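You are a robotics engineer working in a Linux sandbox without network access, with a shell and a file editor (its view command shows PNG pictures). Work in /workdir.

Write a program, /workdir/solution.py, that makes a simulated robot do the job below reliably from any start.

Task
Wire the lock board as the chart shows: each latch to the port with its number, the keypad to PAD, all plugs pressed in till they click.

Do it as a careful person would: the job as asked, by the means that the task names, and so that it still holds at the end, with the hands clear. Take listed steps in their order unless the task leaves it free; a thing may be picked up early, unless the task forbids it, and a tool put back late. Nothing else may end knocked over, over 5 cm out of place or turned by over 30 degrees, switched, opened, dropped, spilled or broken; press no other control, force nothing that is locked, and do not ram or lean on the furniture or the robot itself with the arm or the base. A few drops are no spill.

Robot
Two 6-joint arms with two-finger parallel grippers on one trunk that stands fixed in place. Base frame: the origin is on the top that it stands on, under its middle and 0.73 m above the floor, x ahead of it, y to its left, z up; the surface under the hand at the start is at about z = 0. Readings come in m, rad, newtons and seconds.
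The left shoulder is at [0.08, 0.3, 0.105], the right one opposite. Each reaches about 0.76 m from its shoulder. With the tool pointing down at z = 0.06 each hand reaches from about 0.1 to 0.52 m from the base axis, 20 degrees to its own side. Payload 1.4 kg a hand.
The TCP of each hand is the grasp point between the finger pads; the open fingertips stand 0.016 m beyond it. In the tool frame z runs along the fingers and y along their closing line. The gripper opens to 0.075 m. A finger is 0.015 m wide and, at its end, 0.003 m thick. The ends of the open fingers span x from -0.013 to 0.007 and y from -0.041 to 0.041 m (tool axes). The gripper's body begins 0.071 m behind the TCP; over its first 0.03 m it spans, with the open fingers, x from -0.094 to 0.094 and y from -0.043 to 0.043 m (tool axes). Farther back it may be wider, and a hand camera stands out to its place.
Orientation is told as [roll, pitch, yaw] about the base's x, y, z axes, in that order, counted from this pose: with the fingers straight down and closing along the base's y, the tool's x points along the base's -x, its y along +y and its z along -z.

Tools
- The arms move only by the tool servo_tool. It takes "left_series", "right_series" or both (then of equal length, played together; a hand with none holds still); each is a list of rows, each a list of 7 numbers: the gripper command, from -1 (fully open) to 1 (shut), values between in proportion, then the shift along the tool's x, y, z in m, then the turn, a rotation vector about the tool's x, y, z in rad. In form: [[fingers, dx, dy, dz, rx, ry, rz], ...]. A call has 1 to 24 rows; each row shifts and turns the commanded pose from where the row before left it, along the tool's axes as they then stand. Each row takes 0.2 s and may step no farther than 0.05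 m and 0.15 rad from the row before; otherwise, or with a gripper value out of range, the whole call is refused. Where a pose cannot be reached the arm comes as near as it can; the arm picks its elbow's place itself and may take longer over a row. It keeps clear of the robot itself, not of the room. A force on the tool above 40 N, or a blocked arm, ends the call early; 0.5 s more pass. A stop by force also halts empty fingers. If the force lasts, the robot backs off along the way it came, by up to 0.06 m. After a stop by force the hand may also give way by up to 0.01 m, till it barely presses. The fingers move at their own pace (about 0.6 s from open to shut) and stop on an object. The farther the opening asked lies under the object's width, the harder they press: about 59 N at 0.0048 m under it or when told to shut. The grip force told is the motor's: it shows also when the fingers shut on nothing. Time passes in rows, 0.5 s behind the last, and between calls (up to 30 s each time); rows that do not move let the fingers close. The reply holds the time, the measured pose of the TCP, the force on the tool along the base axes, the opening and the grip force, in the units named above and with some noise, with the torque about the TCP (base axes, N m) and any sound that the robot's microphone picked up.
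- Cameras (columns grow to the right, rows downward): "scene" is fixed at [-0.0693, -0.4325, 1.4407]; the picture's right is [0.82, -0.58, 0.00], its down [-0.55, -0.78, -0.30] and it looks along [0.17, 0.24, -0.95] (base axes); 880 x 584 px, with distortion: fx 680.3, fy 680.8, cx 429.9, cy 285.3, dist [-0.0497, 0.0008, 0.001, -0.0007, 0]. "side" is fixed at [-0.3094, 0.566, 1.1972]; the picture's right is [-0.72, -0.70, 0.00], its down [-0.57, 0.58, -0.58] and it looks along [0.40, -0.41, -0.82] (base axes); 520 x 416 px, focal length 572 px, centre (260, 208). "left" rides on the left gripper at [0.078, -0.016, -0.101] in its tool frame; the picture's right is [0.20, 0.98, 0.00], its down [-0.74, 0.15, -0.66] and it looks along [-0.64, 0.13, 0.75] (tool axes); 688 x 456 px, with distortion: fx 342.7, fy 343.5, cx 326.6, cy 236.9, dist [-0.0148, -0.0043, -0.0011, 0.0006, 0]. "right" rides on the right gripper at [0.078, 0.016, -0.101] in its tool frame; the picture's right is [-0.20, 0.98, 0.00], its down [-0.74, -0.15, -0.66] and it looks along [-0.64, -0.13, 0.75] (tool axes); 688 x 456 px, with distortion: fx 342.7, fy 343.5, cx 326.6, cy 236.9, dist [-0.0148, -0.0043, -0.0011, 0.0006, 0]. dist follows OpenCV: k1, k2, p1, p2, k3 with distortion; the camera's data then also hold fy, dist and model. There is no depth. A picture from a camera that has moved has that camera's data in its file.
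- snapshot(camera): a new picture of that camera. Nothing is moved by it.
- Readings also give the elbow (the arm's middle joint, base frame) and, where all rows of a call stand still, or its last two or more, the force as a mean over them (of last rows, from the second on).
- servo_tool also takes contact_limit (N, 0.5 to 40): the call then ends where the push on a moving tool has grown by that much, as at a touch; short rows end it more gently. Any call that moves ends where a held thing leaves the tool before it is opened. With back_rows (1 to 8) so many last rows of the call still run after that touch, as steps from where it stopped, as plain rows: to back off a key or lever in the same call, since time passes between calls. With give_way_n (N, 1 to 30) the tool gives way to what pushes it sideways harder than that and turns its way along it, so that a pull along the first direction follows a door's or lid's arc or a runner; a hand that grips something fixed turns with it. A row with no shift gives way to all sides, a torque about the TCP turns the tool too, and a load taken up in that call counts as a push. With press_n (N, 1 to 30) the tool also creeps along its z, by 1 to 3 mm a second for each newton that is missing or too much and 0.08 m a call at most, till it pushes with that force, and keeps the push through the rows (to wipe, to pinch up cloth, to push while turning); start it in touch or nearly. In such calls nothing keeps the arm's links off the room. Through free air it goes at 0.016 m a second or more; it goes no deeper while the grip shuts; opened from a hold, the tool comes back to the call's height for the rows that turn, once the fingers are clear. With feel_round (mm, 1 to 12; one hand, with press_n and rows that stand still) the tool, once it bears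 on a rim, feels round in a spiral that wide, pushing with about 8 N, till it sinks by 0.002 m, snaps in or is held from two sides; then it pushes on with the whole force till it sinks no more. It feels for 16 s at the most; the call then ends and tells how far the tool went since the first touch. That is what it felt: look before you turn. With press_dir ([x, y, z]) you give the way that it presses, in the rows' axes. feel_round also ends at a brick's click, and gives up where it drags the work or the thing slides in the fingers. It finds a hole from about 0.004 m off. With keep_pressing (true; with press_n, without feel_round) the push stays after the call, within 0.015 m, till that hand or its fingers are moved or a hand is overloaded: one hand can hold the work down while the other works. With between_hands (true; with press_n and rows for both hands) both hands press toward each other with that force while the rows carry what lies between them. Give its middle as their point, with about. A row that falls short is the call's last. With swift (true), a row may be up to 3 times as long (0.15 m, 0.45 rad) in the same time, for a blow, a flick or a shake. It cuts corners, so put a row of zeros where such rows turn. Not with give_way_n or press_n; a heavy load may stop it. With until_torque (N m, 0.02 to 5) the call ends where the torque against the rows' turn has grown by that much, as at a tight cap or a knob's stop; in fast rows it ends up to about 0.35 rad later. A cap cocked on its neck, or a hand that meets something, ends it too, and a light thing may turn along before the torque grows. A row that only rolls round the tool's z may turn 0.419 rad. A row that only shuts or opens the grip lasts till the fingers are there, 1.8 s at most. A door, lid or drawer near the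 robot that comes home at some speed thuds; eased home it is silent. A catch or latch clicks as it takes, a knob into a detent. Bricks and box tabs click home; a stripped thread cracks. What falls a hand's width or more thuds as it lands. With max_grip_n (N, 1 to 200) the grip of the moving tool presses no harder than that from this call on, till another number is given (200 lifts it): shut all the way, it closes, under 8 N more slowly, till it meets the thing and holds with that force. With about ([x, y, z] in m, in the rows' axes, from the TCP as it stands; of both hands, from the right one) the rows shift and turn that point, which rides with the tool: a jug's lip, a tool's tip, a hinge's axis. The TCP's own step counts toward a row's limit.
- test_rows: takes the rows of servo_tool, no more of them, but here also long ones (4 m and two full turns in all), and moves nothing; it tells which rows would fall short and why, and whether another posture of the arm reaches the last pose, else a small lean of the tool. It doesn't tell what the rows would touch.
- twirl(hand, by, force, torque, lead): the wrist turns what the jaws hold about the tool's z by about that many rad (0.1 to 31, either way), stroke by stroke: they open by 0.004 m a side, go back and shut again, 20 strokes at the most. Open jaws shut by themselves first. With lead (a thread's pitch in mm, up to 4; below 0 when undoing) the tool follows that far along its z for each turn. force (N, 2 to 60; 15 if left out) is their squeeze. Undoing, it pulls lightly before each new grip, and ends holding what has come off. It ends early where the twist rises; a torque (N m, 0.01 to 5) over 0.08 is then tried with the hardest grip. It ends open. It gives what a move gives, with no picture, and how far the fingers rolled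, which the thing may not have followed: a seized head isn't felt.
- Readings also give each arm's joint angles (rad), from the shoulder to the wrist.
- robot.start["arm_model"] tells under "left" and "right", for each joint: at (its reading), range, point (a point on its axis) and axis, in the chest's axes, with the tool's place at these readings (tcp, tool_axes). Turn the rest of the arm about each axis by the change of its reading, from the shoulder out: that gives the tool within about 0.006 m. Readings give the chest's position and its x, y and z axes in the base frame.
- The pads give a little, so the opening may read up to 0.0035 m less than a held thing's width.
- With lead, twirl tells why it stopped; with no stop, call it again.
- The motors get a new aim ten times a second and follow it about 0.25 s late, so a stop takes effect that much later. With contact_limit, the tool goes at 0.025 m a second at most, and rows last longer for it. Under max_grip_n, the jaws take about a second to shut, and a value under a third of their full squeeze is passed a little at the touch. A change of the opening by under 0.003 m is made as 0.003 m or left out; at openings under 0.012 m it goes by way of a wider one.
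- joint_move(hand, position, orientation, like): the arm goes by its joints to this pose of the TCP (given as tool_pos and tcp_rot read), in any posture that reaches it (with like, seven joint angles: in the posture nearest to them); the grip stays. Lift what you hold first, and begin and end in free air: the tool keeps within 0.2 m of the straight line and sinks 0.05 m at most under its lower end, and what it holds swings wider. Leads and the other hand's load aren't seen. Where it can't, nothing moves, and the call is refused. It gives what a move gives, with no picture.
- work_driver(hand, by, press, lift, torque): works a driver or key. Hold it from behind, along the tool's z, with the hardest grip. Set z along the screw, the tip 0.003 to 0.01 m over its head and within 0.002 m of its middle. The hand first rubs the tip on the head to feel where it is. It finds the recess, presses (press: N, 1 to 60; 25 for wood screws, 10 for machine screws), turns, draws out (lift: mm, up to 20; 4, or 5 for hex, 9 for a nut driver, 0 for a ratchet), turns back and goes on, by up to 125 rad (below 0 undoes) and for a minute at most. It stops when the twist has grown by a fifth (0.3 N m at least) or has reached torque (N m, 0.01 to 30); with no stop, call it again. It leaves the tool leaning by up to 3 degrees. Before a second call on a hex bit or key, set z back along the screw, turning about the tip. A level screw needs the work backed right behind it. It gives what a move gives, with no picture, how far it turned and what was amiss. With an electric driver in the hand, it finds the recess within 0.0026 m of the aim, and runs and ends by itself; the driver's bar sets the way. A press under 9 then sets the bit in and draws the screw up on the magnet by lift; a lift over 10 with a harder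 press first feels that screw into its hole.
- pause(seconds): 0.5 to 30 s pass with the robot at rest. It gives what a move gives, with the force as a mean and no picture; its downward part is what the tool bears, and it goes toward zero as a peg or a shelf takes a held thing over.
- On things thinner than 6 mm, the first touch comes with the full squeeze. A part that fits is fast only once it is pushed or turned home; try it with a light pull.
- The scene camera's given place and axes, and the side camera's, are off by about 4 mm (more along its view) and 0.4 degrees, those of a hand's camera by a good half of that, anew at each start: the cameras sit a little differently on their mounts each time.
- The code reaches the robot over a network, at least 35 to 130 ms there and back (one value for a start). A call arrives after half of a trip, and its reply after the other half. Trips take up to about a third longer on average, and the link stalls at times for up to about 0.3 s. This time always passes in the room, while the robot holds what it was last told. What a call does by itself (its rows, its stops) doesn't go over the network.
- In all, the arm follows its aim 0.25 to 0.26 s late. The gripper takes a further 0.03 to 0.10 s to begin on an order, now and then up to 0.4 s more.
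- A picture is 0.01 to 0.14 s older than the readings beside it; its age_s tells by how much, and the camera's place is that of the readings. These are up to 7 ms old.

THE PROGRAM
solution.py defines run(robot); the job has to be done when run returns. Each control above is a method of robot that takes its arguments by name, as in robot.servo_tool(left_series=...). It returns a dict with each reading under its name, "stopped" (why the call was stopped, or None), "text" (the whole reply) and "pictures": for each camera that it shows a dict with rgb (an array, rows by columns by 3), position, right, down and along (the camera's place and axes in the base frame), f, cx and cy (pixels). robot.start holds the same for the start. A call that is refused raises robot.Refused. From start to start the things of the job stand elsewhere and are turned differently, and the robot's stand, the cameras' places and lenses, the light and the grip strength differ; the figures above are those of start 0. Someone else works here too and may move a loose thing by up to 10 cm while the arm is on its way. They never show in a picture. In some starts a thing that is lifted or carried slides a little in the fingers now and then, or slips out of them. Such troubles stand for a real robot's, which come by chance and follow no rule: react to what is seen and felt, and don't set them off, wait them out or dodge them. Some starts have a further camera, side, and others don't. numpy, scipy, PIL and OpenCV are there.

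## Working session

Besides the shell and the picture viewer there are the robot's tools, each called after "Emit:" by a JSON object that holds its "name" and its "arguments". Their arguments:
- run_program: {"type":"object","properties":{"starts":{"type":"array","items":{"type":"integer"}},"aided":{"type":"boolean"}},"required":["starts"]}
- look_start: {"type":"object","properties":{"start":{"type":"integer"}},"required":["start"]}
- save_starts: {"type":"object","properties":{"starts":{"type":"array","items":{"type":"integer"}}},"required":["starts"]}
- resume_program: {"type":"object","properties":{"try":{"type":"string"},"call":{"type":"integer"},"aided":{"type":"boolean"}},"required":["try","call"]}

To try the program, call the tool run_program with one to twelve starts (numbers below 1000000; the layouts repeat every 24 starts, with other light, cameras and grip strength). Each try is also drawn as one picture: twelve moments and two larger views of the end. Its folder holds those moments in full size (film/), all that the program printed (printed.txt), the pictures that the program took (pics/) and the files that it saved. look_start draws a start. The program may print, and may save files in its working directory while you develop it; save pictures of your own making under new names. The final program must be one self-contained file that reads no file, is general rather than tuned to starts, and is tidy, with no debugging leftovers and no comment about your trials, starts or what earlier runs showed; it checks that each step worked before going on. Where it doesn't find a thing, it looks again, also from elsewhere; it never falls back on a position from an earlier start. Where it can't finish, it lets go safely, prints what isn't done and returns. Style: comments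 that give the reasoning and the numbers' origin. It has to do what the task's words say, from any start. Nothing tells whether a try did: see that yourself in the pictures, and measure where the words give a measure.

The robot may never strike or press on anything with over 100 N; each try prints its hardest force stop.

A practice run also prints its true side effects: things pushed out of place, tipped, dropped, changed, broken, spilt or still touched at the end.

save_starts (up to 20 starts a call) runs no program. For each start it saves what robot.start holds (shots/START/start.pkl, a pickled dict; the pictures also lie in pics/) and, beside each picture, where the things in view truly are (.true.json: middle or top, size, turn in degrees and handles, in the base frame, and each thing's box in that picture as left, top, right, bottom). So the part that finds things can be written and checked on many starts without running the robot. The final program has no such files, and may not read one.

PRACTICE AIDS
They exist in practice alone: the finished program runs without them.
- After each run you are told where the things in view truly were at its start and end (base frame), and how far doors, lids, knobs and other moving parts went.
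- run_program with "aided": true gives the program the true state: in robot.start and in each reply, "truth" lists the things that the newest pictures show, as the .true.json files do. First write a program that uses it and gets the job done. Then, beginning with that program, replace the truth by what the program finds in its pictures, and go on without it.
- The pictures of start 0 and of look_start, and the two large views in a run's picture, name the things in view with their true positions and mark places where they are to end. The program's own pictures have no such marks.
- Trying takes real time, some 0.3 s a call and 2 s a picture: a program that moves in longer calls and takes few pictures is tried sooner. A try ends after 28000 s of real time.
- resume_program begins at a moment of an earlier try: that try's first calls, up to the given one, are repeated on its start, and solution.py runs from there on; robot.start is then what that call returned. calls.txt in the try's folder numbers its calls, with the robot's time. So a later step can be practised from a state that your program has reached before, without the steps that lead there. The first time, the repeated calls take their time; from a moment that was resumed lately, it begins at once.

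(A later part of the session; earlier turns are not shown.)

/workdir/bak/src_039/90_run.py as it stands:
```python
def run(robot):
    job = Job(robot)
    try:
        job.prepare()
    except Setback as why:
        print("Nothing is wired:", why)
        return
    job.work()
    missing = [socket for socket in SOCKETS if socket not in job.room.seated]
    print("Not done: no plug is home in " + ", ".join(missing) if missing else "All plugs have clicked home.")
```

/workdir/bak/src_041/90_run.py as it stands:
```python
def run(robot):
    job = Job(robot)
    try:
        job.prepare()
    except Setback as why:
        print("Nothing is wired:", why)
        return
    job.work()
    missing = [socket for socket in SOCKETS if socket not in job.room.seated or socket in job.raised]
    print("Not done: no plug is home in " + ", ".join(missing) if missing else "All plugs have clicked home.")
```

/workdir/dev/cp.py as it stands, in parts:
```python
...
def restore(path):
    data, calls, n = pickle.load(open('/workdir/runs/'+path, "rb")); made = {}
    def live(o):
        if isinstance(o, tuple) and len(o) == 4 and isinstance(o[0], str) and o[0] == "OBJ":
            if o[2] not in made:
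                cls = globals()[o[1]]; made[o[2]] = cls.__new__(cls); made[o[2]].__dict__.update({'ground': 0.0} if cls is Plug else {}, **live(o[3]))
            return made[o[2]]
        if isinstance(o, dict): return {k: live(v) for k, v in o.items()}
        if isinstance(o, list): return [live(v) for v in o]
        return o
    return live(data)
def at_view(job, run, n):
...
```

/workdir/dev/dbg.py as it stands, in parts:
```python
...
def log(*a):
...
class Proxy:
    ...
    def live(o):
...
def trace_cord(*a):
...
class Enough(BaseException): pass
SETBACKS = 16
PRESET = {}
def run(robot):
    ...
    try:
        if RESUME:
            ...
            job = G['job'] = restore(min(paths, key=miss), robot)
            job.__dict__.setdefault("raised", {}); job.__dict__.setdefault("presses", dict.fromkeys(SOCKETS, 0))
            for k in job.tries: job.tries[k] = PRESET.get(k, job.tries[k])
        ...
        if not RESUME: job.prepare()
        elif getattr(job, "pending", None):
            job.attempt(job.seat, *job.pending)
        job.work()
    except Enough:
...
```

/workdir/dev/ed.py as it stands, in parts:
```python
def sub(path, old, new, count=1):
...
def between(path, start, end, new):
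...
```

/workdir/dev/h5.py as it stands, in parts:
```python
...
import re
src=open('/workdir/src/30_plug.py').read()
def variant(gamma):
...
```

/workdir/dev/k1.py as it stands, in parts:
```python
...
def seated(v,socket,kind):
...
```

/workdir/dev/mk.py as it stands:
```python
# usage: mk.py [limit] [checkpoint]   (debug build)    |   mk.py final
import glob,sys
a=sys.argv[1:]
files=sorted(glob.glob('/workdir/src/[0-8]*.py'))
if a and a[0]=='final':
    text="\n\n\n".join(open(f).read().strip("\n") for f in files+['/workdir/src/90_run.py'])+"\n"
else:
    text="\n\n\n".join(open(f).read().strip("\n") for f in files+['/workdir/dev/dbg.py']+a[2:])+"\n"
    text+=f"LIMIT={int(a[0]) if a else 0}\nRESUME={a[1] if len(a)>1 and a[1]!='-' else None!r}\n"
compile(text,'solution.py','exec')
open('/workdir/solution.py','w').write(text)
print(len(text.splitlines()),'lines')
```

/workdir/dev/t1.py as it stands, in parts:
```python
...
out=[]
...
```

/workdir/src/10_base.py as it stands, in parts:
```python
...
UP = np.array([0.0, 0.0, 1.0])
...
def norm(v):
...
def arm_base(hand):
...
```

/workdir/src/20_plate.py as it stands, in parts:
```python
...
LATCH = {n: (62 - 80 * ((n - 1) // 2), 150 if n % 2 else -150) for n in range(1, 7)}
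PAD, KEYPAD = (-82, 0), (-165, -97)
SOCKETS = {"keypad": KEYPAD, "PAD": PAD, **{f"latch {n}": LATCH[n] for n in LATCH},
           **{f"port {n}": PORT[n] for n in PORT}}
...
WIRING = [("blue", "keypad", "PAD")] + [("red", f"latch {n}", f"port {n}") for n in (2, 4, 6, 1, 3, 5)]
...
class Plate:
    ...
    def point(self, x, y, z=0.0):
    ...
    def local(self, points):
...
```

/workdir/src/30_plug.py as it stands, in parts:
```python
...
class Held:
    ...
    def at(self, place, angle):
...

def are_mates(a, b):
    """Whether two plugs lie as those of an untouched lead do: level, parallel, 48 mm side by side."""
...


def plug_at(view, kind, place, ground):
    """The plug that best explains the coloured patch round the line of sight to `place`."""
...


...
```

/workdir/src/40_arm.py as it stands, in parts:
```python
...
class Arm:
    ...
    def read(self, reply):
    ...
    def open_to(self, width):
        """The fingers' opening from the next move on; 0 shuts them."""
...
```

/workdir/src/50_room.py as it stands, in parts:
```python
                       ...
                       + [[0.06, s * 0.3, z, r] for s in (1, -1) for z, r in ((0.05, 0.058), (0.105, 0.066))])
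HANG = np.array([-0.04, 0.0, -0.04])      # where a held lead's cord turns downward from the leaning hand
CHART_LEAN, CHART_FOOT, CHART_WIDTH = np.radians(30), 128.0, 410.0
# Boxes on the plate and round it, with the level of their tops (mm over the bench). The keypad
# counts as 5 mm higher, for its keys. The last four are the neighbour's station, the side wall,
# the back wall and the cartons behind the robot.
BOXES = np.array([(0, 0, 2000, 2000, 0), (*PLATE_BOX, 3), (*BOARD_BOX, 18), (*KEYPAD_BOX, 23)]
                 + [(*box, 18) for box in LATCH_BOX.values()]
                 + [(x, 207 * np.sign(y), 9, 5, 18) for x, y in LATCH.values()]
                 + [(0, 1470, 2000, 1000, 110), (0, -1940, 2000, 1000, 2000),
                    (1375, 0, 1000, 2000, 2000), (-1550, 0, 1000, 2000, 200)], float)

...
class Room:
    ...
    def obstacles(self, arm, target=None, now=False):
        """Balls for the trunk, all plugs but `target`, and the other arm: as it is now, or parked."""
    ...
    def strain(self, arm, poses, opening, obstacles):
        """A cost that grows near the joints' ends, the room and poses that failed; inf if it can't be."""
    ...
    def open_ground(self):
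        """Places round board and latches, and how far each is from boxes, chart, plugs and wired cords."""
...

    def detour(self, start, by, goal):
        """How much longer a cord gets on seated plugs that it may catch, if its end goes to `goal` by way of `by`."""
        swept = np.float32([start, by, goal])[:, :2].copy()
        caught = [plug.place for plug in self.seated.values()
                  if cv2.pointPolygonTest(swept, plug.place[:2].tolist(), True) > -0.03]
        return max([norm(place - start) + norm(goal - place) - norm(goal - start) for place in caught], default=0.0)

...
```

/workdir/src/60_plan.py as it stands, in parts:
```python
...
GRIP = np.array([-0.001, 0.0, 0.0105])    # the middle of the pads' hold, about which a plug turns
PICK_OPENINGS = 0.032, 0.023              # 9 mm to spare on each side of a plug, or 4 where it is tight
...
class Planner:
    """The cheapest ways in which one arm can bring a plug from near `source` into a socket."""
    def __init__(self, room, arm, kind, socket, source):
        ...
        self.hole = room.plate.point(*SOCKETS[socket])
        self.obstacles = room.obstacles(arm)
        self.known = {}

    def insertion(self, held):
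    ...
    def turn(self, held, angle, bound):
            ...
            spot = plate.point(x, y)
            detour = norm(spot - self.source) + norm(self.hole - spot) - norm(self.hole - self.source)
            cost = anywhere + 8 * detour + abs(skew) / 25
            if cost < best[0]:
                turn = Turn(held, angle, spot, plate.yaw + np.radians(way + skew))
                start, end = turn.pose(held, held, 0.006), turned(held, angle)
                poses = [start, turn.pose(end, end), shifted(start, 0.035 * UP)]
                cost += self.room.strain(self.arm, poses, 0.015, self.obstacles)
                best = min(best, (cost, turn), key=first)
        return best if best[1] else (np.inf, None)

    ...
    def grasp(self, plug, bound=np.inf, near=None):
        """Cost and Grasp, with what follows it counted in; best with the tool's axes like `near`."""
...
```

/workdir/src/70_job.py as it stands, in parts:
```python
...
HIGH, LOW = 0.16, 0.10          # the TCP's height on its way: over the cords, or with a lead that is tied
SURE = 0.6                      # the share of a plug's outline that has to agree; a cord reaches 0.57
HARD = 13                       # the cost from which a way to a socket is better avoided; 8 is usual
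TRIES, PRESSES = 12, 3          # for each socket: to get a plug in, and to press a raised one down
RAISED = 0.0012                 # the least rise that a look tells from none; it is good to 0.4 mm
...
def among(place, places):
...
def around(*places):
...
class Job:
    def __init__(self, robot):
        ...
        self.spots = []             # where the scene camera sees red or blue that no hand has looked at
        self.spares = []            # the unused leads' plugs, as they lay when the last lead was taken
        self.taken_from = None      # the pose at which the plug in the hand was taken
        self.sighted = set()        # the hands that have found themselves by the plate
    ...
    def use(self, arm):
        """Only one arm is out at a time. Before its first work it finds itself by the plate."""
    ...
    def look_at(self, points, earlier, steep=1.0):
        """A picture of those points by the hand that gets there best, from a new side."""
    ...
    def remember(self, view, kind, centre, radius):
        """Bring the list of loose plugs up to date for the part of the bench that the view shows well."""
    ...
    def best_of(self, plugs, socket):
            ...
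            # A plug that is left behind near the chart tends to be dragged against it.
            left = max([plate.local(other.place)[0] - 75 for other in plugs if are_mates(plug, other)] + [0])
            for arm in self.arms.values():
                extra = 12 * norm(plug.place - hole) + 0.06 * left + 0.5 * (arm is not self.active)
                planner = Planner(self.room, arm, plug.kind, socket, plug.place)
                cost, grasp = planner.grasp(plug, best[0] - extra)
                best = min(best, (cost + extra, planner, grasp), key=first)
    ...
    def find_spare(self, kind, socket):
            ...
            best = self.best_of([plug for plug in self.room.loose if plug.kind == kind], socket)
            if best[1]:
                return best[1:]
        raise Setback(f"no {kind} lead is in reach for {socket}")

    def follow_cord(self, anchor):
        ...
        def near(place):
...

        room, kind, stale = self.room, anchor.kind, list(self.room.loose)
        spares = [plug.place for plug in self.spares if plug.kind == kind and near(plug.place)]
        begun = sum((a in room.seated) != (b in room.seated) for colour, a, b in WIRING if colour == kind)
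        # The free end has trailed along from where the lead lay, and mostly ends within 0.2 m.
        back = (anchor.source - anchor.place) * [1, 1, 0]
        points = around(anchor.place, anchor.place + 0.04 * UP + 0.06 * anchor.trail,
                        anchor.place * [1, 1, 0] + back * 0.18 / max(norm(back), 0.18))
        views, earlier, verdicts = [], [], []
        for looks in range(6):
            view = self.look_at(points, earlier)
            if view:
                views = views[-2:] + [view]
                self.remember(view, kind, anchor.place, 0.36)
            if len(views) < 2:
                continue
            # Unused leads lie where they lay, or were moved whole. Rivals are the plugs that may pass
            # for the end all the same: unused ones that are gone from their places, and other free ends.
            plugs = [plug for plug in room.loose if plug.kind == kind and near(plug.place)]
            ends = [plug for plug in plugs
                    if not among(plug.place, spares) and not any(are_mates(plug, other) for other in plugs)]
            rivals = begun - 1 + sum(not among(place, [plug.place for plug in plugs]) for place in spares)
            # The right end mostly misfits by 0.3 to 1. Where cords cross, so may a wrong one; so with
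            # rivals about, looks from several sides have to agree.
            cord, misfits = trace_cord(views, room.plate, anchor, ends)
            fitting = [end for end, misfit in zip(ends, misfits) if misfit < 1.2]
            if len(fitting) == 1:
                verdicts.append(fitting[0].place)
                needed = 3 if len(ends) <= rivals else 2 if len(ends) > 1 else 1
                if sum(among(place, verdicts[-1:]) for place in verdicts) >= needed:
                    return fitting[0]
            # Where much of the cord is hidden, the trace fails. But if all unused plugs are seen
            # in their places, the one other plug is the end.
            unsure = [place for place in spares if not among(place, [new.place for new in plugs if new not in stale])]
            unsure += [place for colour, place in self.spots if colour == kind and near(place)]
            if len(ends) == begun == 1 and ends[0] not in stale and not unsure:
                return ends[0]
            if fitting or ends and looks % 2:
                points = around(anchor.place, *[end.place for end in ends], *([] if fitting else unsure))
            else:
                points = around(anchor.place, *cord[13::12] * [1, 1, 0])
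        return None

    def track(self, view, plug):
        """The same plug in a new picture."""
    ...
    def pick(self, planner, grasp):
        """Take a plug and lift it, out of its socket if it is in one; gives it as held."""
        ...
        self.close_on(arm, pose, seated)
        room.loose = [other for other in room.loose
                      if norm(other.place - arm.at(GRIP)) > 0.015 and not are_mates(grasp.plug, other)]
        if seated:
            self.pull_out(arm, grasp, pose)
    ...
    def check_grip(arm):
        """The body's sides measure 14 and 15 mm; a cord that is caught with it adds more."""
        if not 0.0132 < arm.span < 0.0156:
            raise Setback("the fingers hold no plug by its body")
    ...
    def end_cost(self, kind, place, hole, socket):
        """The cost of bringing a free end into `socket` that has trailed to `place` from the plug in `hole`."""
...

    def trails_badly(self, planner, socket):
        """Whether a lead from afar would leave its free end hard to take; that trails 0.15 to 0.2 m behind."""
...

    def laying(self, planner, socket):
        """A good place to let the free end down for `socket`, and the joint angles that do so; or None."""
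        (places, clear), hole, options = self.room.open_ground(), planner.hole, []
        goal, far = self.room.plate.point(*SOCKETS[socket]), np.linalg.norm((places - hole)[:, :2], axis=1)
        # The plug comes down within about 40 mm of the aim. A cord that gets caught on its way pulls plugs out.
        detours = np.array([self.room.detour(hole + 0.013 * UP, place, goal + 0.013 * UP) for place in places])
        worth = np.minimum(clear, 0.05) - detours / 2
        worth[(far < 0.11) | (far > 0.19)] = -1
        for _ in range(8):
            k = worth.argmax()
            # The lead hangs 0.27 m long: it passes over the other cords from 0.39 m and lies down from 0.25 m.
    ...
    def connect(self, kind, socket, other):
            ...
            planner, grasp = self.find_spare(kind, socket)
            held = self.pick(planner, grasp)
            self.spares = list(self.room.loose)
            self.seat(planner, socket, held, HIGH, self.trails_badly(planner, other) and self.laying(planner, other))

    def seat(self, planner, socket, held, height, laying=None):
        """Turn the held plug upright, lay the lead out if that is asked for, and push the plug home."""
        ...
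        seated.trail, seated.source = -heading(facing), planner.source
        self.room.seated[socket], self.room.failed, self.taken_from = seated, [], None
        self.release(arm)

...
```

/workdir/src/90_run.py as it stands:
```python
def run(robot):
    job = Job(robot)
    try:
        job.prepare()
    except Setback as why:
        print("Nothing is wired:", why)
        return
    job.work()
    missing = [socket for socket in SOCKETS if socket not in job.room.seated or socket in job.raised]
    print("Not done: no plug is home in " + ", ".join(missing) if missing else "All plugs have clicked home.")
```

```bash
cd /workdir/dev; sed -n '/^TOP/,/^class Plate/p' ../src/20_plate.py | head -60; cat > layfit.py <<'E'
import re,glob,sys
from env import *
rows=[]
for f in sorted(sum([glob.glob(f'/workdir/runs/{a}*/log.txt') for a in sys.argv[1:]],[])):
    aim=None; L=open(f).read(); m=re.search(r'\] plate \[ *(\S+) +(\S+)',L)
    if not m: continue
    o=np.array([float(m[1]),float(m[2])])
    for b in re.split(r'(?m)^(?=.*=== CONNECT)',L)[1:]:
        m=re.match(r'\[ *(\d+) .*=== CONNECT (red|blue) (latch \d|port \d|PAD|keypad) (latch \d|port \d|PAD|keypad)',b)
        if not m: continue
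        e=re.search(r'  END [rb]\[ *(\S+) +(\S+) ',b)
        if e and aim is not None: rows.append((m[3],hand,aim,np.array([float(e[1]),float(e[2])]),np.array(SOCKETS[m[4]]),o))
        l=re.search(r'LAYING \[ *(\S+) +(\S+) ',b)
        aim=np.array([float(l[1]),float(l[2])]) if l and 'RECOVER' not in b else None
        if aim is not None: hand=re.findall(r' v\d+ (left|right)',b)[-1]
R=[]
for s,h,aim,end,hole,o in rows:
    r=aim+o-arm_base(h)[:2]*1000; far=norm(r); r/=far; t=np.array([-r[1],r[0]]); d=end-aim; u=(hole-aim)/norm(hole-aim)
    R.append((d@r,d@t,u@r,u@t,far,norm(hole-aim))); print(s,h,aim,'radial %.0f tang %.0f | hole dir %.1f %.1f far %.0f %.0f'%R[-1])
R=np.array(R); ok=np.hypot(R[:,0],R[:,1])<100
A=np.r_[np.c_[np.ones(len(R)),np.zeros(len(R)),R[:,2]][ok],np.c_[np.zeros(len(R)),np.ones(len(R)),R[:,3]][ok]]; y=np.r_[R[ok,0],R[ok,1]]
x=np.linalg.lstsq(A,y,rcond=None)[0]; print(x,'rms before',np.sqrt(np.mean(y**2)),'after',np.std(y-A@x))
E
python3 layfit.py 039 041 043
```

```text
TOP = 0.018
PORT = {n: (42 - 42 * ((n - 1) % 3), 28 if n <= 3 else -28) for n in range(1, 7)}
LATCH = {n: (62 - 80 * ((n - 1) // 2), 150 if n % 2 else -150) for n in range(1, 7)}
PAD, KEYPAD = (-82, 0), (-165, -97)
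SOCKETS = {"keypad": KEYPAD, "PAD": PAD, **{f"latch {n}": LATCH[n] for n in LATCH},
           **{f"port {n}": PORT[n] for n in PORT}}
# The blue lead may lie on the red ones, so it goes first. Far latches go before near ones,
# whose cords would arch in the hand's way.
WIRING = [("blue", "keypad", "PAD")] + [("red", f"latch {n}", f"port {n}") for n in (2, 4, 6, 1, 3, 5)]
# Boxes as centre x, y and half sizes.
PLATE_BOX = (-48, 0, 155, 225)
BOARD_BOX = (-9, 0, 95, 70)
KEYPAD_BOX = (-164.5, -135, 26.5, 55)
LATCH_BOX = {n: (x, 167 * np.sign(y), 26, 35) for n, (x, y) in LATCH.items()}
# The print's letters as strokes (right, down) in hundredths of their height.
STROKES = {
    "1": [[-23, -27, 5, -41, 3, 41], [-23, 44, 28, 44]],
    "2": [[-24, -28, -14, -40, 3, -42, 18, -37, 24, -21, 17, -6, -16, 24, -28, 41, 26, 41]],
    "3": [[-24, -30, -12, -40, 3, -42, 19, -35, 23, -21, 9, -1, -3, -1, 10, -1, 25, 18, 20, 35, 1, 42,
           -16, 39, -26, 28]],
    "4": [[17, 45, 15, -44, -33, 22, 31, 25]],
    "5": [[22, -42, -21, -41, -23, -2, 3, -9, 20, -3, 27, 18, 19, 36, 3, 42, -13, 40, -25, 30]],
    "6": [[21, -33, 10, -41, -6, -41, -19, -31, -26, -5, -21, 27, -11, 39, 4, 42, 19, 35, 26, 18, 20, 0,
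           7, -7, -17, -2, -22, 12]],
    "7": [[-23, -40, 24, -39, -1, 8, -9, 37]],
    "8": [[-5, -2, -14, -5, -22, -23, -16, -36, 0, -40, 15, -36, 23, -25, 12, -3, -15, 0, -25, 21, -18, 36,
           0, 41, 18, 36, 25, 20, 18, 6, 9, -3]],
    "9": [[-20, 32, -10, 38, 4, 39, 18, 30, 24, 9, 20, -26, 12, -37, -2, -40, -18, -35, -24, -17, -19, 0,
           -7, 7, 15, 3, 23, -12]],
    "0": [[-5, -39, -18, -31, -24, -1, -18, 33, 1, 41, 18, 32, 24, 2, 19, -30, 6, -39, -5, -39]],
    "P": [[-30, 40, -31, -41, 11, -40, 25, -33, 30, -19, 25, -1, 9, 6, -30, 7]],
    "A": [[-36, 41, 1, -46, 36, 42], [-24, 18, 24, 17]],
    "D": [[-32, 39, -33, -40, 6, -39, 27, -26, 33, 1, 25, 28, 6, 39, -35, 39]],
}
MAP_X, MAP_Y, MAP_STEP = 130.0, 250.0, 0.4      # the drawing's upper left corner and pixel size
PLATE_MATCH = 0.24                              # the drawing's correlation with other things stays under this


def draw_plate():
    """The plate seen from above, and its landmarks as boxes that each hold a distinct pattern."""
    fine = MAP_STEP / 3
    image = np.full((round(360 / fine), round(500 / fine), 3), 125, np.uint8)
    marks = []

    def pixel(x, y):
        return round((MAP_Y - y) / fine) + 1, round((MAP_X - x) / fine) + 1

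    def box(x, y, a, b, colour):
        cv2.rectangle(image, pixel(x + a, y + b), pixel(x - a, y - b), colour, -1)

    def disc(x, y, radius, colour):
        cv2.circle(image, pixel(x, y), round(radius / fine), colour, -1)

    def letter(name, x, y, height):
        for s in STROKES[name]:
            line = [pixel(x - v * height / 100, y - u * height / 100) for u, v in zip(s[::2], s[1::2])]
            cv2.polylines(image, [np.array(line)], False, (225,) * 3, round(0.186 * height / fine))

    black = (38,) * 3
    box(*PLATE_BOX, (195,) * 3)
port 4 left [ -80. -270.] radial 18 tang -11 | hole dir -0.4 0.9 far 414 135
port 4 left [ -80. -270.] radial 16 tang 82 | hole dir -0.4 0.9 far 414 135
port 6 left [-180. -250.] radial 10 tang 34 | hole dir -0.4 0.9 far 341 129
port 2 left [   0. -310.] radial 26 tang 25 | hole dir -0.4 0.9 far 491 172
port 1 left [-80. 270.] radial 43 tang -31 | hole dir 0.2 -1.0 far 344 186
PAD left [-160.   50.] radial 75 tang 42 | hole dir -0.1 -1.0 far 179 147
port 6 left [-180. -250.] radial 41 tang 7 | hole dir -0.4 0.9 far 340 129
port 1 left [-20. 270.] radial 5 tang -7 | hole dir 0.0 -1.0 far 400 145
port 5 left [-160.  290.] radial 58 tang -3 | hole dir -0.5 -0.9 far 311 153
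PAD left [-160.   50.] radial 40 tang 11 | hole dir 0.0 -1.0 far 192 147
port 2 left [ -40. -310.] radial 33 tang 10 | hole dir -0.3 1.0 far 484 190
port 6 right [-180. -250.] radial 17 tang -25 | hole dir 1.0 -0.2 far 337 129
latch 3 left [-160.   50.] radial -3 tang -64 | hole dir 1.0 -0.1 far 192 120
port 5 left [-160.  290.] radial 25 tang 6 | hole dir -0.4 -0.9 far 299 153
port 5 left [-160.  290.] radial -27 tang -47 | hole dir -0.4 -0.9 far 299 153
PAD left [-160.   50.] radial 93 tang -30 | hole dir -0.0 -1.0 far 182 147
PAD left [-160.   50.] radial 12 tang -91 | hole dir -0.0 -1.0 far 182 147
port 5 left [-160.  290.] radial 44 tang 36 | hole dir -0.5 -0.9 far 299 153
PAD left [-160.   50.] radial 36 tang -10 | hole dir -0.0 -1.0 far 185 147
PAD right [-160.   50.] radial 65 tang -12 | hole dir -1.0 -0.2 far 571 147
port 2 right [ -40. -310.] radial 50 tang -4 | hole dir 0.9 0.4 far 323 190
port 5 left [-100.  270.] radial 36 tang -3 | hole dir 0.1 -1.0 far 249 120
PAD right [-260.  -30.] radial -0 tang -43 | hole dir -0.4 -0.9 far 337 116
port 6 right [ -60. -290.] radial 37 tang -13 | hole dir -0.4 0.9 far 282 145
PAD left [-160.   50.] radial -57 tang -120 | hole dir -0.1 -1.0 far 182 147
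port 6 left [-180. -250.] radial 45 tang 19 | hole dir -0.4 0.9 far 334 129
port 2 left [ -20. -270.] radial 18 tang 9 | hole dir -0.1 1.0 far 445 145
port 4 left [-140. -290.] radial 28 tang 9 | hole dir -0.3 1.0 far 381 186
port 1 left [-20. 270.] radial -2 tang 3 | hole dir -0.0 -1.0 far 410 145
port 3 left [-60. 270.] radial 0 tang -10 | hole dir -0.3 -1.0 far 362 127
PAD left [-160.   50.] radial 36 tang -27 | hole dir -0.1 -1.0 far 199 147
port 1 left [-20. 270.] radial 29 tang 9 | hole dir 0.0 -1.0 far 408 145
port 5 left [-160.  290.] radial -29 tang 16 | hole dir -0.5 -0.9 far 318 153
port 2 left [ -40. -270.] radial 18 tang 0 | hole dir -0.1 1.0 far 432 157
PAD right [-160.   50.] radial 69 tang 20 | hole dir -1.0 -0.3 far 633 147
port 6 right [-180. -250.] radial 29 tang -42 | hole dir 1.0 -0.2 far 348 129
port 3 left [-60. 270.] radial 33 tang -76 | hole dir -0.3 -0.9 far 365 127
PAD right [-160.   50.] radial 65 tang -8 | hole dir -1.0 -0.3 far 645 147
port 2 left [  40. -270.] radial 54 tang 22 | hole dir -0.5 0.9 far 505 122
port 4 left [ -60. -270.] radial 41 tang 6 | hole dir -0.4 0.9 far 430 127
port 1 left [-80. 270.] radial -6 tang -6 | hole dir 0.2 -1.0 far 365 186
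port 5 left [-160.  290.] radial 19 tang 20 | hole dir -0.5 -0.9 far 323 153
port 5 left [-160.  270.] radial 15 tang -75 | hole dir -0.4 -0.9 far 296 135
port 5 left [-160.  290.] radial 23 tang -47 | hole dir -0.5 -0.9 far 312 153
port 4 left [-160. -250.] radial 43 tang 21 | hole dir -0.1 1.0 far 338 174
port 3 left [-80. 270.] radial 74 tang 9 | hole dir -0.3 -1.0 far 345 135
PAD right [-260.   30.] radial 47 tang -60 | hole dir -0.6 -0.8 far 299 159
port 5 left [-100.  270.] radial 79 tang -8 | hole dir 0.3 -1.0 far 263 120
port 2 left [   0. -270.] radial 38 tang -5 | hole dir -0.3 1.0 far 472 135
port 6 right [-160. -250.] radial 41 tang -18 | hole dir 1.0 0.0 far 357 118
port 3 left [-160.   50.] radial 41 tang 20 | hole dir -0.0 1.0 far 341 174
port 3 left [-160.   50.] radial 37 tang -2 | hole dir -0.0 1.0 far 341 174
PAD left [-160.   50.] radial 66 tang 41 | hole dir -0.1 -1.0 far 192 147
port 6 left [-180. -250.] radial 6 tang 17 | hole dir -0.3 0.9 far 339 129
port 2 left [   0. -310.] radial -10 tang -16 | hole dir -0.4 0.9 far 487 172
port 2 left [   0. -310.] radial 56 tang 8 | hole dir -0.4 0.9 far 487 172
port 5 left [-240.  230.] radial 45 tang -8 | hole dir 0.1 -1.0 far 214 163
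latch 6 left [-180.   90.] radial 56 tang -192 | hole dir 0.6 -0.8 far 181 182
latch 6 left [-180.   90.] radial 57 tang -29 | hole dir 0.6 -0.8 far 181 182
PAD left [-160.   50.] radial 39 tang -7 | hole dir 0.0 -1.0 far 185 147
port 2 left [ -40. -310.] radial 32 tang 11 | hole dir -0.3 1.0 far 478 190
port 6 right [-180. -250.] radial 30 tang -32 | hole dir 1.0 -0.2 far 336 129
port 3 left [-60. 270.] radial 69 tang -9 | hole dir -0.3 -1.0 far 356 127
port 3 left [-60. 270.] radial 75 tang 30 | hole dir -0.3 -1.0 far 356 127
port 4 right [ -80. -270.] radial 47 tang -27 | hole dir 1.0 0.3 far 397 135
port 5 left [-100.  270.] radial 57 tang -16 | hole dir 0.1 -1.0 far 246 120
PAD right [-260.  -30.] radial 45 tang -8 | hole dir -0.4 -0.9 far 330 116
PAD right [-260.  -30.] radial 42 tang -4 | hole dir -0.2 -1.0 far 241 116
PAD right [-260.  -30.] radial 29 tang -4 | hole dir -0.2 -1.0 far 241 116
[35.6668 -3.909   8.5746] rms before 36.952473510002854 after 26.715158840971533
```

```bash
cd /workdir/dev; grep -n "disc(" ../src/20_plate.py; cp -r ../src ../bak/src_043; cat ed.py; cat > e.py <<'E'
from ed import *
J='src/70_job.py'
sub(J,'''        if not 0.0132 < arm.span < 0.0156:''','''        if not 0.0132 < arm.span < 0.0166:''')
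sub(J,'''"""The body's sides measure 14 and 15 mm; a cord that is caught with it adds more."""''','''"""The body's sides measure 14 and 15 mm, or 1 mm more if askew; a cord that is caught with it adds 3."""''')
sub('src/50_room.py','HANG = np.array([-0.04, 0.0, -0.04]) ','HANG = np.array([-0.04, 0.0, 0.0])   ')
between(J,'    def trails_badly(','    def laying(','')
sub(J,'''            held = self.pick(planner, grasp)
            self.spares = list(self.room.loose)
            self.seat(planner, socket, held, HIGH, self.trails_badly(planner, other) and self.laying(planner, other))
''','''            self.seat(planner, socket, self.pick(planner, grasp), HIGH, self.laying(planner, other))
''')
E
python3 e.py; grep -n "def laying" -B3 ../src/70_job.py
```

```text
185:    def disc(x, y, radius, colour):
204:        disc(x, y, 3.9, (140,) * 3)
205:        disc(x, y, 3.1, black)
210:        disc(x, y, 3.1, black)
def sub(path, old, new, count=1):
    p='/workdir/'+path; s=open(p).read()
    assert s.count(old)>=1, (path, old[:60])
    assert count!=1 or s.count(old)==1, ('many', path, old[:60])
    open(p,'w').write(s.replace(old,new))
def between(path, start, end, new):
    p='/workdir/'+path; s=open(p).read()
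    i=s.index(start); j=s.index(end,i) if end else len(s)
    open(p,'w').write(s[:i]+new+s[j:])
474-        x, y, _ = place - hole
475-        return self.best_of([Plug(kind, lying(*place[:2], np.arctan2(y, x), place[2] + 0.007))], socket)[0]
476-
477:    def laying(self, planner, socket):
```

```bash
cd /workdir; sed -n 193,222p src/20_plate.py; sed -n 294,300p src/70_job.py; sed -n 270,284p src/70_job.py
```

```text
    black = (38,) * 3
    box(*PLATE_BOX, (195,) * 3)
    box(*BOARD_BOX, (40, 115, 58))
    box(*KEYPAD_BOX, (45,) * 3)
    box(71.7, 0, 9.5, 19.6, black)                          # the chip
    for s in (1, -1):
        box(73, 49 * s, 6, 6.9, (200, 175, 115))            # gold pads
        marks += [(73, 49 * s, 10, 11), (71.7, 12 * s, 12.5, 12)]
    for n in range(1, 7):
        raised = {1: 0.5, 4: 0.75}.get(n, 0.0)              # these two stand a little high
        x, y = PORT[n]
        disc(x, y, 3.9, (140,) * 3)
        disc(x, y, 3.1, black)
        letter(str(n), x + raised, 54 * np.sign(y) + 0.27, 20)
        marks += [(x, y, 7, 7), (x, 54 * np.sign(y), 13, 11)]
        x, y = LATCH[n]
        box(*LATCH_BOX[n], (175,) * 3)
        disc(x, y, 3.1, black)
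        box(x, 184 * np.sign(y), 14.7, 11.7, (40, 95, 108))
        letter(str(n), x + raised, 184 * np.sign(y) + 0.2, 24.6)
        marks += [(x, y, 7, 7), (x, 184 * np.sign(y), 17.5, 14.5)]
    for x, y in (PAD, KEYPAD):
        box(x, y, 7.2, 5.3, (150,) * 3)
        box(x, y, 6.4, 4.5, black)
        marks.append((x, y, 10.5, 8.5))
    for name, y in zip("PAD", (-25.2, -34.6, -46.6)):
        letter(name, -82, y, 11.5)
    marks.append((-82, -36, 9, 19))
    for n, name in enumerate("1234567890"):
        x, y = -153.2 - 21.8 * (n // 5), -120.8 - 14.48 * (n % 5)
                self.travel(arm, backed(pose, 0.055), LOW)
                near = 0
            elif near and off < grasp.opening / 2 - 0.0085 + 0.002 * (near - 1):
                return grasp, pose
            else:
                arm.open_to(grasp.opening)
                arm.move(*[backed(pose, by) for by in ((0.018,) if near else (0.03, 0.018))], step=0.012)
            raise Setback("the plug is no longer where it was")
        self.room.loose.append(new)
        return new

    # -- handling a plug

    def approach(self, planner, grasp):
        """Close in on a plug with a new look at each stage; gives the Grasp as revised, and its pose."""
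        arm, plug = planner.arm, grasp.plug
        self.use(arm)
        arm.open_to(PICK_OPENINGS[0])
        self.travel(arm, backed(grasp.pose(plug), 0.055), HIGH)
        near = 0                                # how many looks were taken from just over the plug
        for looks in range(8):
            plug = self.track(self.look(arm), plug)
```

```bash
cd /workdir/dev; cat > e.py <<'E'
import re,glob,sys,collections
import numpy as np
C=[]; sp=collections.Counter()
for f in sorted(sum([glob.glob(f'/workdir/runs/{a}*/log.txt') for a in ('039','041','043')],[])):
    for b in re.split(r'(?m)^(?=.*=== CONNECT)',open(f).read())[1:]:
        m=re.match(r'\[ *(\d+) .*=== CONNECT (red|blue) (latch \d|keypad) ',b)
        if not m or '  END ' in b: continue
        c=re.findall(r'best of \d+: (\S+) [rb]\[ *(\S+) +(\S+) .*? q(\S+) (left|right)',b.split('track')[0])
        if not c: continue
        c=c[-1]; C.append((float(c[0]),float(c[3])))
        t=re.search(r'TURN .* at \[ *(\S+) +(\S+) ',b); y=150 if m[3][-1] in '135' else -150
        if t: sp[abs(float(t[2]))]+=1
        if float(c[2])*y<0 or float(c[0])>17: print(f[14:25],m[3],c,t and (t[1],t[2]),'RECOVER' in b, 'pop' in b)
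C=np.array(C); print(np.percentile(C,[5,25,50,75,90,95,100],axis=0).T,sp)
E
python3 e.py
```

```text
039_start49 latch 6 ('15.1', '98.5', '259.5', '0.95', 'left') ('88.', '180.') False False
039_start54 latch 3 ('13.4', '-180.', '-70.', '1.00', 'left') None False True
041_start37 latch 5 ('25.7', '152.6', '253.', '0.86', 'left') ('-84.', '132.') False False
041_start39 latch 6 ('17.9', '-171.5', '-326.8', '0.72', 'left') ('-80.5', '-202.') False False
041_start44 latch 6 ('29.9', '-61.7', '-231.7', '0.75', 'left') None True False
043_start72 latch 5 ('14.9', '217.5', '-394.8', '0.67', 'right') None True False
043_start73 latch 6 ('12.1', '-135.6', '325.4', '0.96', 'left') ('-115.5', '202.') False False
043_start73 latch 3 ('9.8', '-130.4', '-121.1', '0.73', 'left') None True False
043_start73 latch 5 ('8.0', '-63.8', '-162.4', '0.62', 'left') None True False
043_start73 latch 5 ('12.9', '-124.2', '-118.', '0.62', 'left') None True False
043_start73 latch 5 ('7.9', '-29.1', '-168.5', '0.90', 'left') None True False
043_start73 latch 5 ('11.7', '46.1', '-169.8', '0.89', 'left') None True False
043_start73 latch 5 ('14.1', '129.6', '-264.', '0.70', 'left') None True False
043_start77 latch 5 ('17.1', '88.4', '300.6', '0.97', 'left') ('-35.5', '202.') False False
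[[ 7.1    8.1    9.1   10.1   11.52  12.58  29.9  ]
 [ 0.694  0.86   0.92   0.94   0.95   0.95   1.   ]] Counter({202.0: 126, 132.0: 109, 180.0: 21, 70.0: 1, 185.0: 1})
```

```bash
cd /workdir/dev; cat > e.py <<'E'
from ed import *
J='src/70_job.py'; P='src/60_plan.py'; R='src/50_room.py'
sub('src/20_plate.py','''for n in (2, 4, 6, 1, 3, 5)]
''','''for n in (2, 4, 6, 1, 3, 5)]
OTHER_END = {a: b for _, *ends in WIRING for a, b in (ends, ends[::-1])}
''')
sub(R,'''# Boxes on the plate and round it, with the level of their tops (mm over the bench). The keypad
# counts as 5 mm higher, for its keys. The last four are the neighbour's station, the side wall,
# the back wall and the cartons behind the robot.
''','''# Boxes on the plate and round it, with the level of their tops (mm over the bench). The keypad
# counts as 5 mm higher, for its keys. After the latches come their bolts and the plate's screws,
# then the neighbour's station, the side wall, the back wall and the cartons behind the robot.
''')
sub(R,'''                 + [(x, 207 * np.sign(y), 9, 5, 18) for x, y in LATCH.values()]
''','''                 + [(x, 207 * np.sign(y), 9, 5, 18) for x, y in LATCH.values()]
                 + [(x, y, 5, 5, 6) for x in (-190, 94) for y in (-212, 212)]
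''')
sub(P,'''        self.obstacles = room.obstacles(arm)
        self.known = {}
''','''        self.anchor = room.seated.get(OTHER_END[socket])
        self.obstacles = room.obstacles(arm)
        self.known = {}

    def snag(self, place):
        """A cost for leading a cord whose other end is in by way of `place`; it has 30 mm or more to spare."""
        return 60 * max(self.room.detour(self.anchor.place, place, self.hole) - 0.03, 0) if self.anchor else 0
''')
sub(P,'''            detour = norm(spot - self.source) + norm(self.hole - spot) - norm(self.hole - self.source)
            cost = anywhere + 8 * detour + abs(skew) / 25
            if cost < best[0]:
''','''            # A new lead drags its other end till the turn is made, and is carried clear from there on.
            onward = norm(self.hole - spot) - norm(self.hole - self.source) if self.anchor else -0.07
            cost = anywhere + 8 * (norm(spot - self.source) + onward) + abs(skew) / 25
            if cost < best[0]:
''')
sub(P,'''                cost += self.room.strain(self.arm, poses, 0.015, self.obstacles)
                best = min(best, (cost, turn), key=first)''','''                cost += self.snag(spot) + self.room.strain(self.arm, poses, 0.015, self.obstacles)
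                best = min(best, (cost, turn), key=first)''')
sub(J,'''HARD = 13                       # the cost from which a way to a socket is better avoided; 8 is usual
TRIES, PRESSES = 12, 3 ''','''HARD = 16                       # the cost from which a way to a socket is better avoided; 9 is usual
TRIES, PRESSES = 20, 3 ''')
sub(J,'''        self.spares = []            # the unused leads' plugs, as they lay when the last lead was taken
''','''        self.spares = []            # the other loose plugs, as they lay when the last plug was taken
        self.tried = []             # the places of the plugs gone for since the last click
''')
sub(J,'''            for arm in self.arms.values():
                extra = 12 * norm(plug.place - hole) + 0.06 * left + 0.5 * (arm is not self.active)
                planner = Planner(self.room, arm, plug.kind, socket, plug.place)
''','''            # One that shows badly lies under a cord, or is itself no more than a knot of cords.
            doubt = 15 * max(0.8 - plug.quality, 0) + 4 * sum(norm(plug.place - place) < 0.025 for place in self.tried)
            for arm in self.arms.values():
                planner = Planner(self.room, arm, plug.kind, socket, plug.place)
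                extra = (12 * norm(plug.place - hole) + 0.06 * left + doubt + planner.snag(plug.place)
                         + 0.5 * (arm is not self.active))
''')
sub(J,'''            if best[1]:
                return best[1:]
        raise''','''            # The longer the search, the poorer a way will do.
            if best[0] < HARD + 4 * (search + 1):
                return best[1:]
        raise''')
between(J,'        room, kind, stale = self.room, anchor.kind','    def track(','''        room, kind, stale = self.room, anchor.kind, list(self.room.loose)
        spares = [plug for plug in self.spares if plug.kind == kind and near(plug.place)]
        paired = [plug.place for plug in spares if mate_of(plug, self.spares)]
        begun = sum((a in room.seated) != (b in room.seated) for colour, a, b in WIRING if colour == kind)
        points = around(anchor.place, anchor.place + 0.04 * UP + 0.06 * anchor.trail, anchor.source)
        views, earlier, verdicts = [], [], []
        for looks in range(6):
            view = self.look_at(points, earlier)
            if view:
                views = views[-2:] + [view]
                self.remember(view, kind, anchor.place, 0.36)
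            if len(views) < 2:
                continue
            # Unused leads lie where they lay, or were moved whole. Rivals are the plugs that may pass
            # for the end all the same: unused ones that are gone from their places, and other free ends.
            plugs = [plug for plug in room.loose if plug.kind == kind and near(plug.place)]
            ends = [plug for plug in plugs
                    if not among(plug.place, [old.place for old in spares]) and not mate_of(plug, plugs)]
            rivals = begun - 1 + sum(not among(place, [plug.place for plug in plugs]) for place in paired)
            unseen = [plug.place for plug in plugs if plug in stale]
            unseen += [place for colour, place in self.spots if colour == kind and near(place)]
            # The right end mostly misfits by 0.3 to 1. Where cords cross, so may a wrong one; and
            # where much of the cord is hidden, the trace fails.
            cord, misfits = trace_cord(views, room.plate, anchor, ends)
            fitting = [end for end, misfit in zip(ends, misfits) if misfit < 1.2]
            if len(ends) == 1 and not rivals and ends[0] not in stale:
                if fitting or not unseen or norm(ends[0].place - anchor.source) < 0.09:
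                    return ends[0]
            if len(fitting) == 1:
                # With others about, looks from several sides have to agree.
                verdicts.append(fitting[0].place)
                if sum(among(place, verdicts[-1:]) for place in verdicts) >= (3 if len(ends) <= rivals else 2):
                    return fitting[0]
            if fitting or ends and looks % 2:
                points = around(anchor.place, *[end.place for end in ends], *([] if fitting else unseen))
            else:
                points = around(anchor.place, *cord[13::12] * [1, 1, 0])
        return None

''')
sub(J,'''            left = max([plate.local(other.place)[0] - 75 for other in plugs if are_mates(plug, other)] + [0])
''','''            mate = mate_of(plug, plugs)
            left = max(plate.local(mate.place)[0] - 75, 0) if mate else 0
''')
sub(J,'''        room.loose = [other for other in room.loose
                      if norm(other.place - arm.at(GRIP)) > 0.015 and not are_mates(grasp.plug, other)]
''','''        mate = mate_of(grasp.plug, room.loose)
        room.loose = [other for other in room.loose if norm(other.place - arm.at(GRIP)) > 0.015 and other is not mate]
        self.spares = list(room.loose)
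''')
between('src/30_plug.py','def are_mates(','def plug_at(','''def mate_of(plug, others):
    """The other plug of an untouched lead, if it is among these: level, parallel, and 48 mm beside it."""
    for other in others:
        between = other.place - plug.place
        if (plug.flat and other.flat and plug.nose @ other.nose > 0.97 and abs(norm(between) - 0.048) < 0.006
                and abs(between @ plug.nose) < 0.007):
            return other
    return None


''')
sub(J,'''        self.use(arm)
        arm.open_to(PICK_OPENINGS[0])
''','''        self.tried.append(plug.place)
        self.use(arm)
        arm.open_to(PICK_OPENINGS[0])
''')
sub(J,'''        self.room.seated[socket], self.room.failed, self.taken_from = seated, [], None
''','''        self.room.seated[socket], self.room.failed, self.tried, self.taken_from = seated, [], [], None
''')
sub(J,'''        worth = np.minimum(clear, 0.05) - detours / 2
''','''        worth = np.minimum(clear, 0.06) - detours / 2
''')
sub(J,'''        # The plug comes down within about 40 mm of the aim. A''','''        # The plug comes down within about 50 mm of the aim. A''')
sub('dev/dbg.py','arm.span < 0.0156','arm.span < 0.0166')
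sub('dev/dbg.py','''job.__dict__.setdefault("raised", {});''','''job.__dict__.setdefault("tried", []); job.__dict__.setdefault("raised", {});''')
sub('dev/dbg.py','''        elif getattr(job, "pending", None):
''','''        elif getattr(job, "pending", None):
            job.pending[0].__dict__.setdefault("anchor", job.room.seated.get(OTHER_END[job.pending[1]]))
''')
sub('dev/cp.py','''    return live(data)''','''    job=live(data); job.__dict__.setdefault("tried", []); return job''')
E
python3 e.py; grep -n "are_mates" ../src/*.py *.py | head; python3 lint.py
```

```text
cordstat.py:13:    if moved: c['other moved']+=1; print('  moved',s['run'],s['call'],s['socket'],[(round(min([norm(p.place-o) for o in s['spares']]+[1])*1000),round(p.quality,2),any(are_mates(p,o) for o in ends)) for p in moved])
e.py:102:sub(J,'''            left = max([plate.local(other.place)[0] - 75 for other in plugs if are_mates(plug, other)] + [0])
e.py:107:                      if norm(other.place - arm.at(GRIP)) > 0.015 and not are_mates(grasp.plug, other)]
e.py:112:between('src/30_plug.py','def are_mates(','def plug_at(','''def mate_of(plug, others):
tr.py:14:        out+="\n    "+" | ".join(f"{loc(ends[k].place)[:2]}{'M' if any(are_mates(ends[k],e) for e in ends) else ''} {sc[k]:.2f}" for k in o)
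```

```bash
cd /workdir/dev; cat > e.py <<'E'
from ed import *
J='src/70_job.py'
sub(J,'''        points = around(anchor.place, anchor.place + 0.04 * UP + 0.06 * anchor.trail, anchor.source)
''','''        # The free end lies toward where it was let down or came from, and mostly within 0.19 m.
        back = (anchor.source - anchor.place) * [1, 1, 0]
        likely = anchor.place * [1, 1, 0] + back * 0.19 / max(norm(back), 0.19)
        points = around(anchor.place, anchor.place + 0.04 * UP + 0.06 * anchor.trail, likely)
''')
sub(J,'norm(ends[0].place - anchor.source) < 0.09','norm(ends[0].place - likely) < 0.09')
E
python3 e.py; cat > laytest.py <<'E'
import sys,re
from cp import *
for run in sys.argv[1:]:
    L=open(f'/workdir/runs/{run}/log.txt').read(); done=set(); line=run[4:]
    for b in re.split(r'(?m)^(?=.*=== CONNECT)',L)[1:]:
        m=re.match(r'\[ *(\d+) .*=== CONNECT (red|blue) (latch \d|keypad) ',b); c=re.search(r'\[ *(\d+) .*  cp source',b)
        if not m or not c or m[3] in done or '  END ' in b: continue
        done.add(m[3]); job=restore(f'{run}/cp{int(c[1]):04d}.pkl'); planner,socket=job.pending[:2]; planner.anchor=None
        t=time.process_time(); r=job.laying(planner,OTHER_END[socket]); t=time.process_time()-t
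        line+=f" | {socket[-1]}{planner.arm.hand[0]} "+('None' if not r else '%.0f,%.0f c%.0f'%(*job.room.plate.local(r[0])[:2],job.end_cost(planner.kind,r[0],planner.hole,OTHER_END[socket])))+f' {t:.0f}s'
    print(line,flush=True)
E
(python3 laytest.py 043_start70 043_start72 043_start73 043_start74 043_start77 043_start78 041_start44 > a.out 2>&1 &); python3 laytest.py 043_start79 043_start80 043_start83 043_start88 043_start90 043_start92 039_start60; sleep 15; cat a.out
```

```text
start79 | dr -160,50 c7 4s | 2r -80,-270 c9 11s | 4r -60,-270 c9 9s | 6l -260,-230 c9 11s | 1l -80,270 c8 12s | 3l -140,270 c8 9s | 5l -140,270 c9 6s
start80 | dr -160,50 c8 6s | 2r -80,-270 c9 10s | 4l -140,-290 c9 10s | 6l -260,-230 c9 11s | 1l -80,270 c8 12s | 3l -140,270 c8 8s | 5l -140,270 c9 6s
start83 | dr -260,30 c8 6s | 2r 20,-270 c9 9s | 4r 20,-270 c8 9s | 6r -80,-290 c8 6s | 1l 0,290 c10 3s | 3l -160,50 c8 11s | 5l -140,270 c10 14s
start88 | dr -260,-30 c8 9s | 2r 40,-270 c9 7s | 4r 20,-290 c9 12s | 6r -60,-270 c8 8s | 1l 80,290 c9 6s | 3l -160,50 c8 12s | 5l -140,270 c10 6s
start90 | dr -260,-30 c8 9s | 2r 20,-270 c10 6s | 4r 0,-290 c9 11s | 6r -60,-270 c8 11s | 1l 20,270 c9 6s | 3l -60,270 c8 11s | 5l -140,270 c10 7s
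start92 | dr -260,-30 c8 7s | 2r -60,-290 c10 6s | 4r -40,-270 c9 10s | 6r -60,-290 c8 4s | 1l 80,290 c9 4s | 3l -200,110 c8 11s | 5l -140,270 c10 7s
start60 | dr -160,50 c8 5s | 2r -60,-290 c10 6s | 4r -140,-290 c10 11s | 6r -60,-290 c10 12s | 1l 20,270 c9 11s | 3l -60,270 c9 9s | 5l -140,270 c10 5s
start70 | dl -260,-190 c9 3s | 2l 20,-270 c9 9s | 4l -140,-290 c9 11s | 6r -260,-230 c10 11s
start72 | dr -260,-30 c8 9s | 2r 20,-270 c10 8s | 4r 20,-270 c8 10s | 6r -60,-270 c8 7s | 1l 20,270 c9 8s | 3l -160,50 c8 13s | 5l -140,270 c10 7s
start73 | dr -160,50 c7 4s | 2l -60,-270 c9 11s | 4l -140,-290 c9 10s | 6l -260,-230 c9 9s | 1l -60,270 c9 11s | 3l -60,270 c8 8s
start74 | dr -160,50 c7 4s | 2l -20,-270 c9 8s | 4r -140,-290 c10 9s | 6r -260,-230 c10 10s | 1l -60,270 c8 11s | 3l -60,270 c8 8s | 5l -140,270 c9 5s
start77 | dl -260,-190 c9 3s | 2r 20,-270 c9 7s | 4l -160,-270 c9 10s | 6l -260,-230 c9 10s | 1l 20,270 c8 12s | 3l -60,270 c8 7s | 5l -140,270 c9 5s
start78 | dr -160,50 c8 4s | 2r 0,-270 c10 9s | 4l -40,-270 c9 9s | 6r -260,-230 c10 10s | 1l -80,270 c9 11s | 3l -140,270 c8 7s
start44 | dr -260,-30 c8 7s | 2r -60,-290 c10 8s | 4r 20,-290 c9 10s | 6r -60,-290 c8 4s | 1l 80,290 c9 4s | 3l -200,110 c8 11s | 5l -140,270 c10 6s
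```

```bash
cd /workdir/dev; cat > e.py <<'E'
from ed import *
J='src/70_job.py'; R='src/50_room.py'
sub(R,'''    def detour(self, start, by, goal):
        """How much longer a cord gets on seated plugs that it may catch, if its end goes to `goal` by way of `by`."""
''','''    def detour(self, start, by, goal, slack):
        """How much longer a cord gets on seated plugs that it may catch, if its end goes to `goal` by way
        of `by`. It strays from the straight line by `slack`."""
''')
sub(R,'True) > -0.03]','True) > -slack]')
sub('src/60_plan.py','''        return 60 * max(self.room.detour(self.anchor.place, place, self.hole) - 0.03, 0) if self.anchor else 0''','''        return 60 * max(self.room.detour(self.anchor.place, place, self.hole, 0.03) - 0.03, 0) if self.anchor else 0''')
sub(J,'''self.room.detour(hole + 0.013 * UP, place, goal + 0.013 * UP) for''','''self.room.detour(hole + 0.013 * UP, place, goal + 0.013 * UP, 0.05) for''')
sub('dev/dbg.py','SETBACKS = 16','SETBACKS = 22')
E
python3 e.py; python3 lint.py; (python3 cordsim.py cc.pkl > a.out 2>&1 &); python3 laytest.py 043_start83 043_start88 043_start74; sleep 30; grep -v "^same" a.out; grep -c same a.out
```

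```text
start83 | dr -260,30 c8 7s | 2r 20,-270 c9 10s | 4r -60,-270 c8 10s | 6r -140,-270 c8 8s | 1l 0,290 c10 4s | 3l -160,30 c8 14s | 5l -200,70 c9 15s
start88 | dr -260,-30 c8 11s | 2r 40,-270 c9 8s | 4r -40,-270 c9 12s | 6r -60,-270 c8 10s | 1l 80,290 c9 7s | 3l -160,30 c8 15s | 5l -220,10 c9 8s
start74 | dr -160,50 c7 4s | 2l -20,-270 c9 11s | 4r -140,-290 c10 10s | 6r -240,-270 c10 11s | 1l -60,270 c8 14s | 3l -60,270 c8 9s | 5l -140,270 c9 5s
none 6 6 043_start70 367 port 6
OTHER 6 2 043_start70 409 port 6
OTHER 6 2 043_start70 495 port 6
OTHER 6 2 043_start70 537 port 6
OTHER 6 2 043_start70 561 port 6
OTHER 6 2 043_start70 662 port 6
OTHER 6 2 043_start70 704 port 6
OTHER 6 2 043_start70 729 port 6
OTHER 6 4 043_start72 1005 latch 5
none 6 6 043_start72 1074 latch 5
OTHER 6 2 043_start77 794 latch 6
55
```

```bash
cd /workdir/dev; cat > e.py <<'E'
from ed import *
J='src/70_job.py'; R='src/50_room.py'
sub(R,'''    def detour(self, start, by, goal, slack):
        """How much longer a cord gets on seated plugs that it may catch, if its end goes to `goal` by way
        of `by`. It strays from the straight line by `slack`."""
''','''    def detour(self, start, by, goal):
        """How much longer a cord gets on seated plugs that it may catch, if its end goes to `goal` by way of `by`."""
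''')
sub(R,'True) > -slack]','True) > -0.03]')
sub('src/60_plan.py','self.hole, 0.03) - 0.03','self.hole) - 0.03')
between(J,'        (places, clear), hole, options = self.room.open_ground()','        for _ in range(8):\n            k = worth','''        (places, clear), hole, options = self.room.open_ground(), planner.hole, []
        start, goal = hole + 0.013 * UP, self.room.plate.point(*SOCKETS[socket], 13)
        far = np.linalg.norm((places - hole)[:, :2], axis=1)
        # The plug comes down about 35 mm from the aim. A cord that gets caught on its way pulls plugs out.
        detours = np.mean([[self.room.detour(start, by, goal) for by in around(place)] for place in places], 1)
        worth = np.where((far > 0.11) & (far < 0.19), np.minimum(clear, 0.06) - detours / 2, -1)
''')
E
python3 e.py; python3 lint.py; grep -n "def point" -A6 ../src/20_plate.py; (python3 laytest.py 043_start70 043_start72 043_start73  041_start44 > a.out 2>&1 &);  python3 laytest.py 043_start83 043_start88 043_start74 043_start92; sleep 5; cat a.out
```

```text
240:    def point(self, x, y, z=0.0):
241-        return self.origin + np.stack(np.broadcast_arrays(x, y, z), -1) @ self.R.T / 1000
242-
243-    def local(self, points):
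244-        return (points - self.origin) @ self.R * 1000
245-
246-    def marks_in(self, view, reach):
start83 | dr -260,30 c8 7s | 2r 20,-270 c9 10s | 4r -60,-270 c8 8s | 6r -140,-270 c8 7s | 1l 0,290 c10 4s | 3l -160,70 c8 11s | 5l -140,270 c10 12s
start88 | dr -260,-30 c8 11s | 2r 40,-270 c9 7s | 4r -40,-270 c9 10s | 6r -140,-270 c9 10s | 1l 80,290 c9 7s | 3l -160,70 c8 13s | 5l -140,270 c10 8s
start74 | dr -160,50 c7 4s | 2l -20,-270 c9 9s | 4r -140,-290 c10 10s | 6r -240,-270 c10 10s | 1l -60,270 c8 13s | 3l -60,270 c8 10s | 5l -140,270 c9 7s
start92 | dr -260,-30 c8 9s | 2r -60,-290 c10 7s | 4r -40,-270 c9 10s | 6r -140,-270 c9 9s | 1l 80,290 c9 5s | 3l -200,110 c8 13s | 5l -140,270 c10 7s
start70 | dl -260,-190 c9 3s | 2l 20,-270 c9 9s | 4l -140,-290 c9 11s | 6r -240,-270 c10 10s
start72 | dr -260,-30 c8 8s | 2r 20,-270 c10 7s | 4r -60,-270 c9 7s | 6r -100,-270 c9 8s | 1l 20,270 c9 8s | 3l -160,70 c8 13s | 5l -140,270 c10 6s
start73 | dr -160,50 c7 4s | 2l -60,-270 c9 11s | 4l -140,-290 c9 10s | 6l -140,-270 c9 9s | 1l -60,270 c9 11s | 3l -60,270 c8 9s
start44 | dr -260,-30 c8 8s | 2r -60,-290 c10 9s | 4r -40,-270 c9 10s | 6r -140,-270 c9 8s | 1l 80,290 c9 5s | 3l -200,110 c8 13s | 5l -140,270 c10 8s
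```

```bash
cd /workdir; python3 dev/mk.py 0 - && python3 -c "import ast;ast.parse(open('solution.py').read())"
```

```text
2417 lines
```

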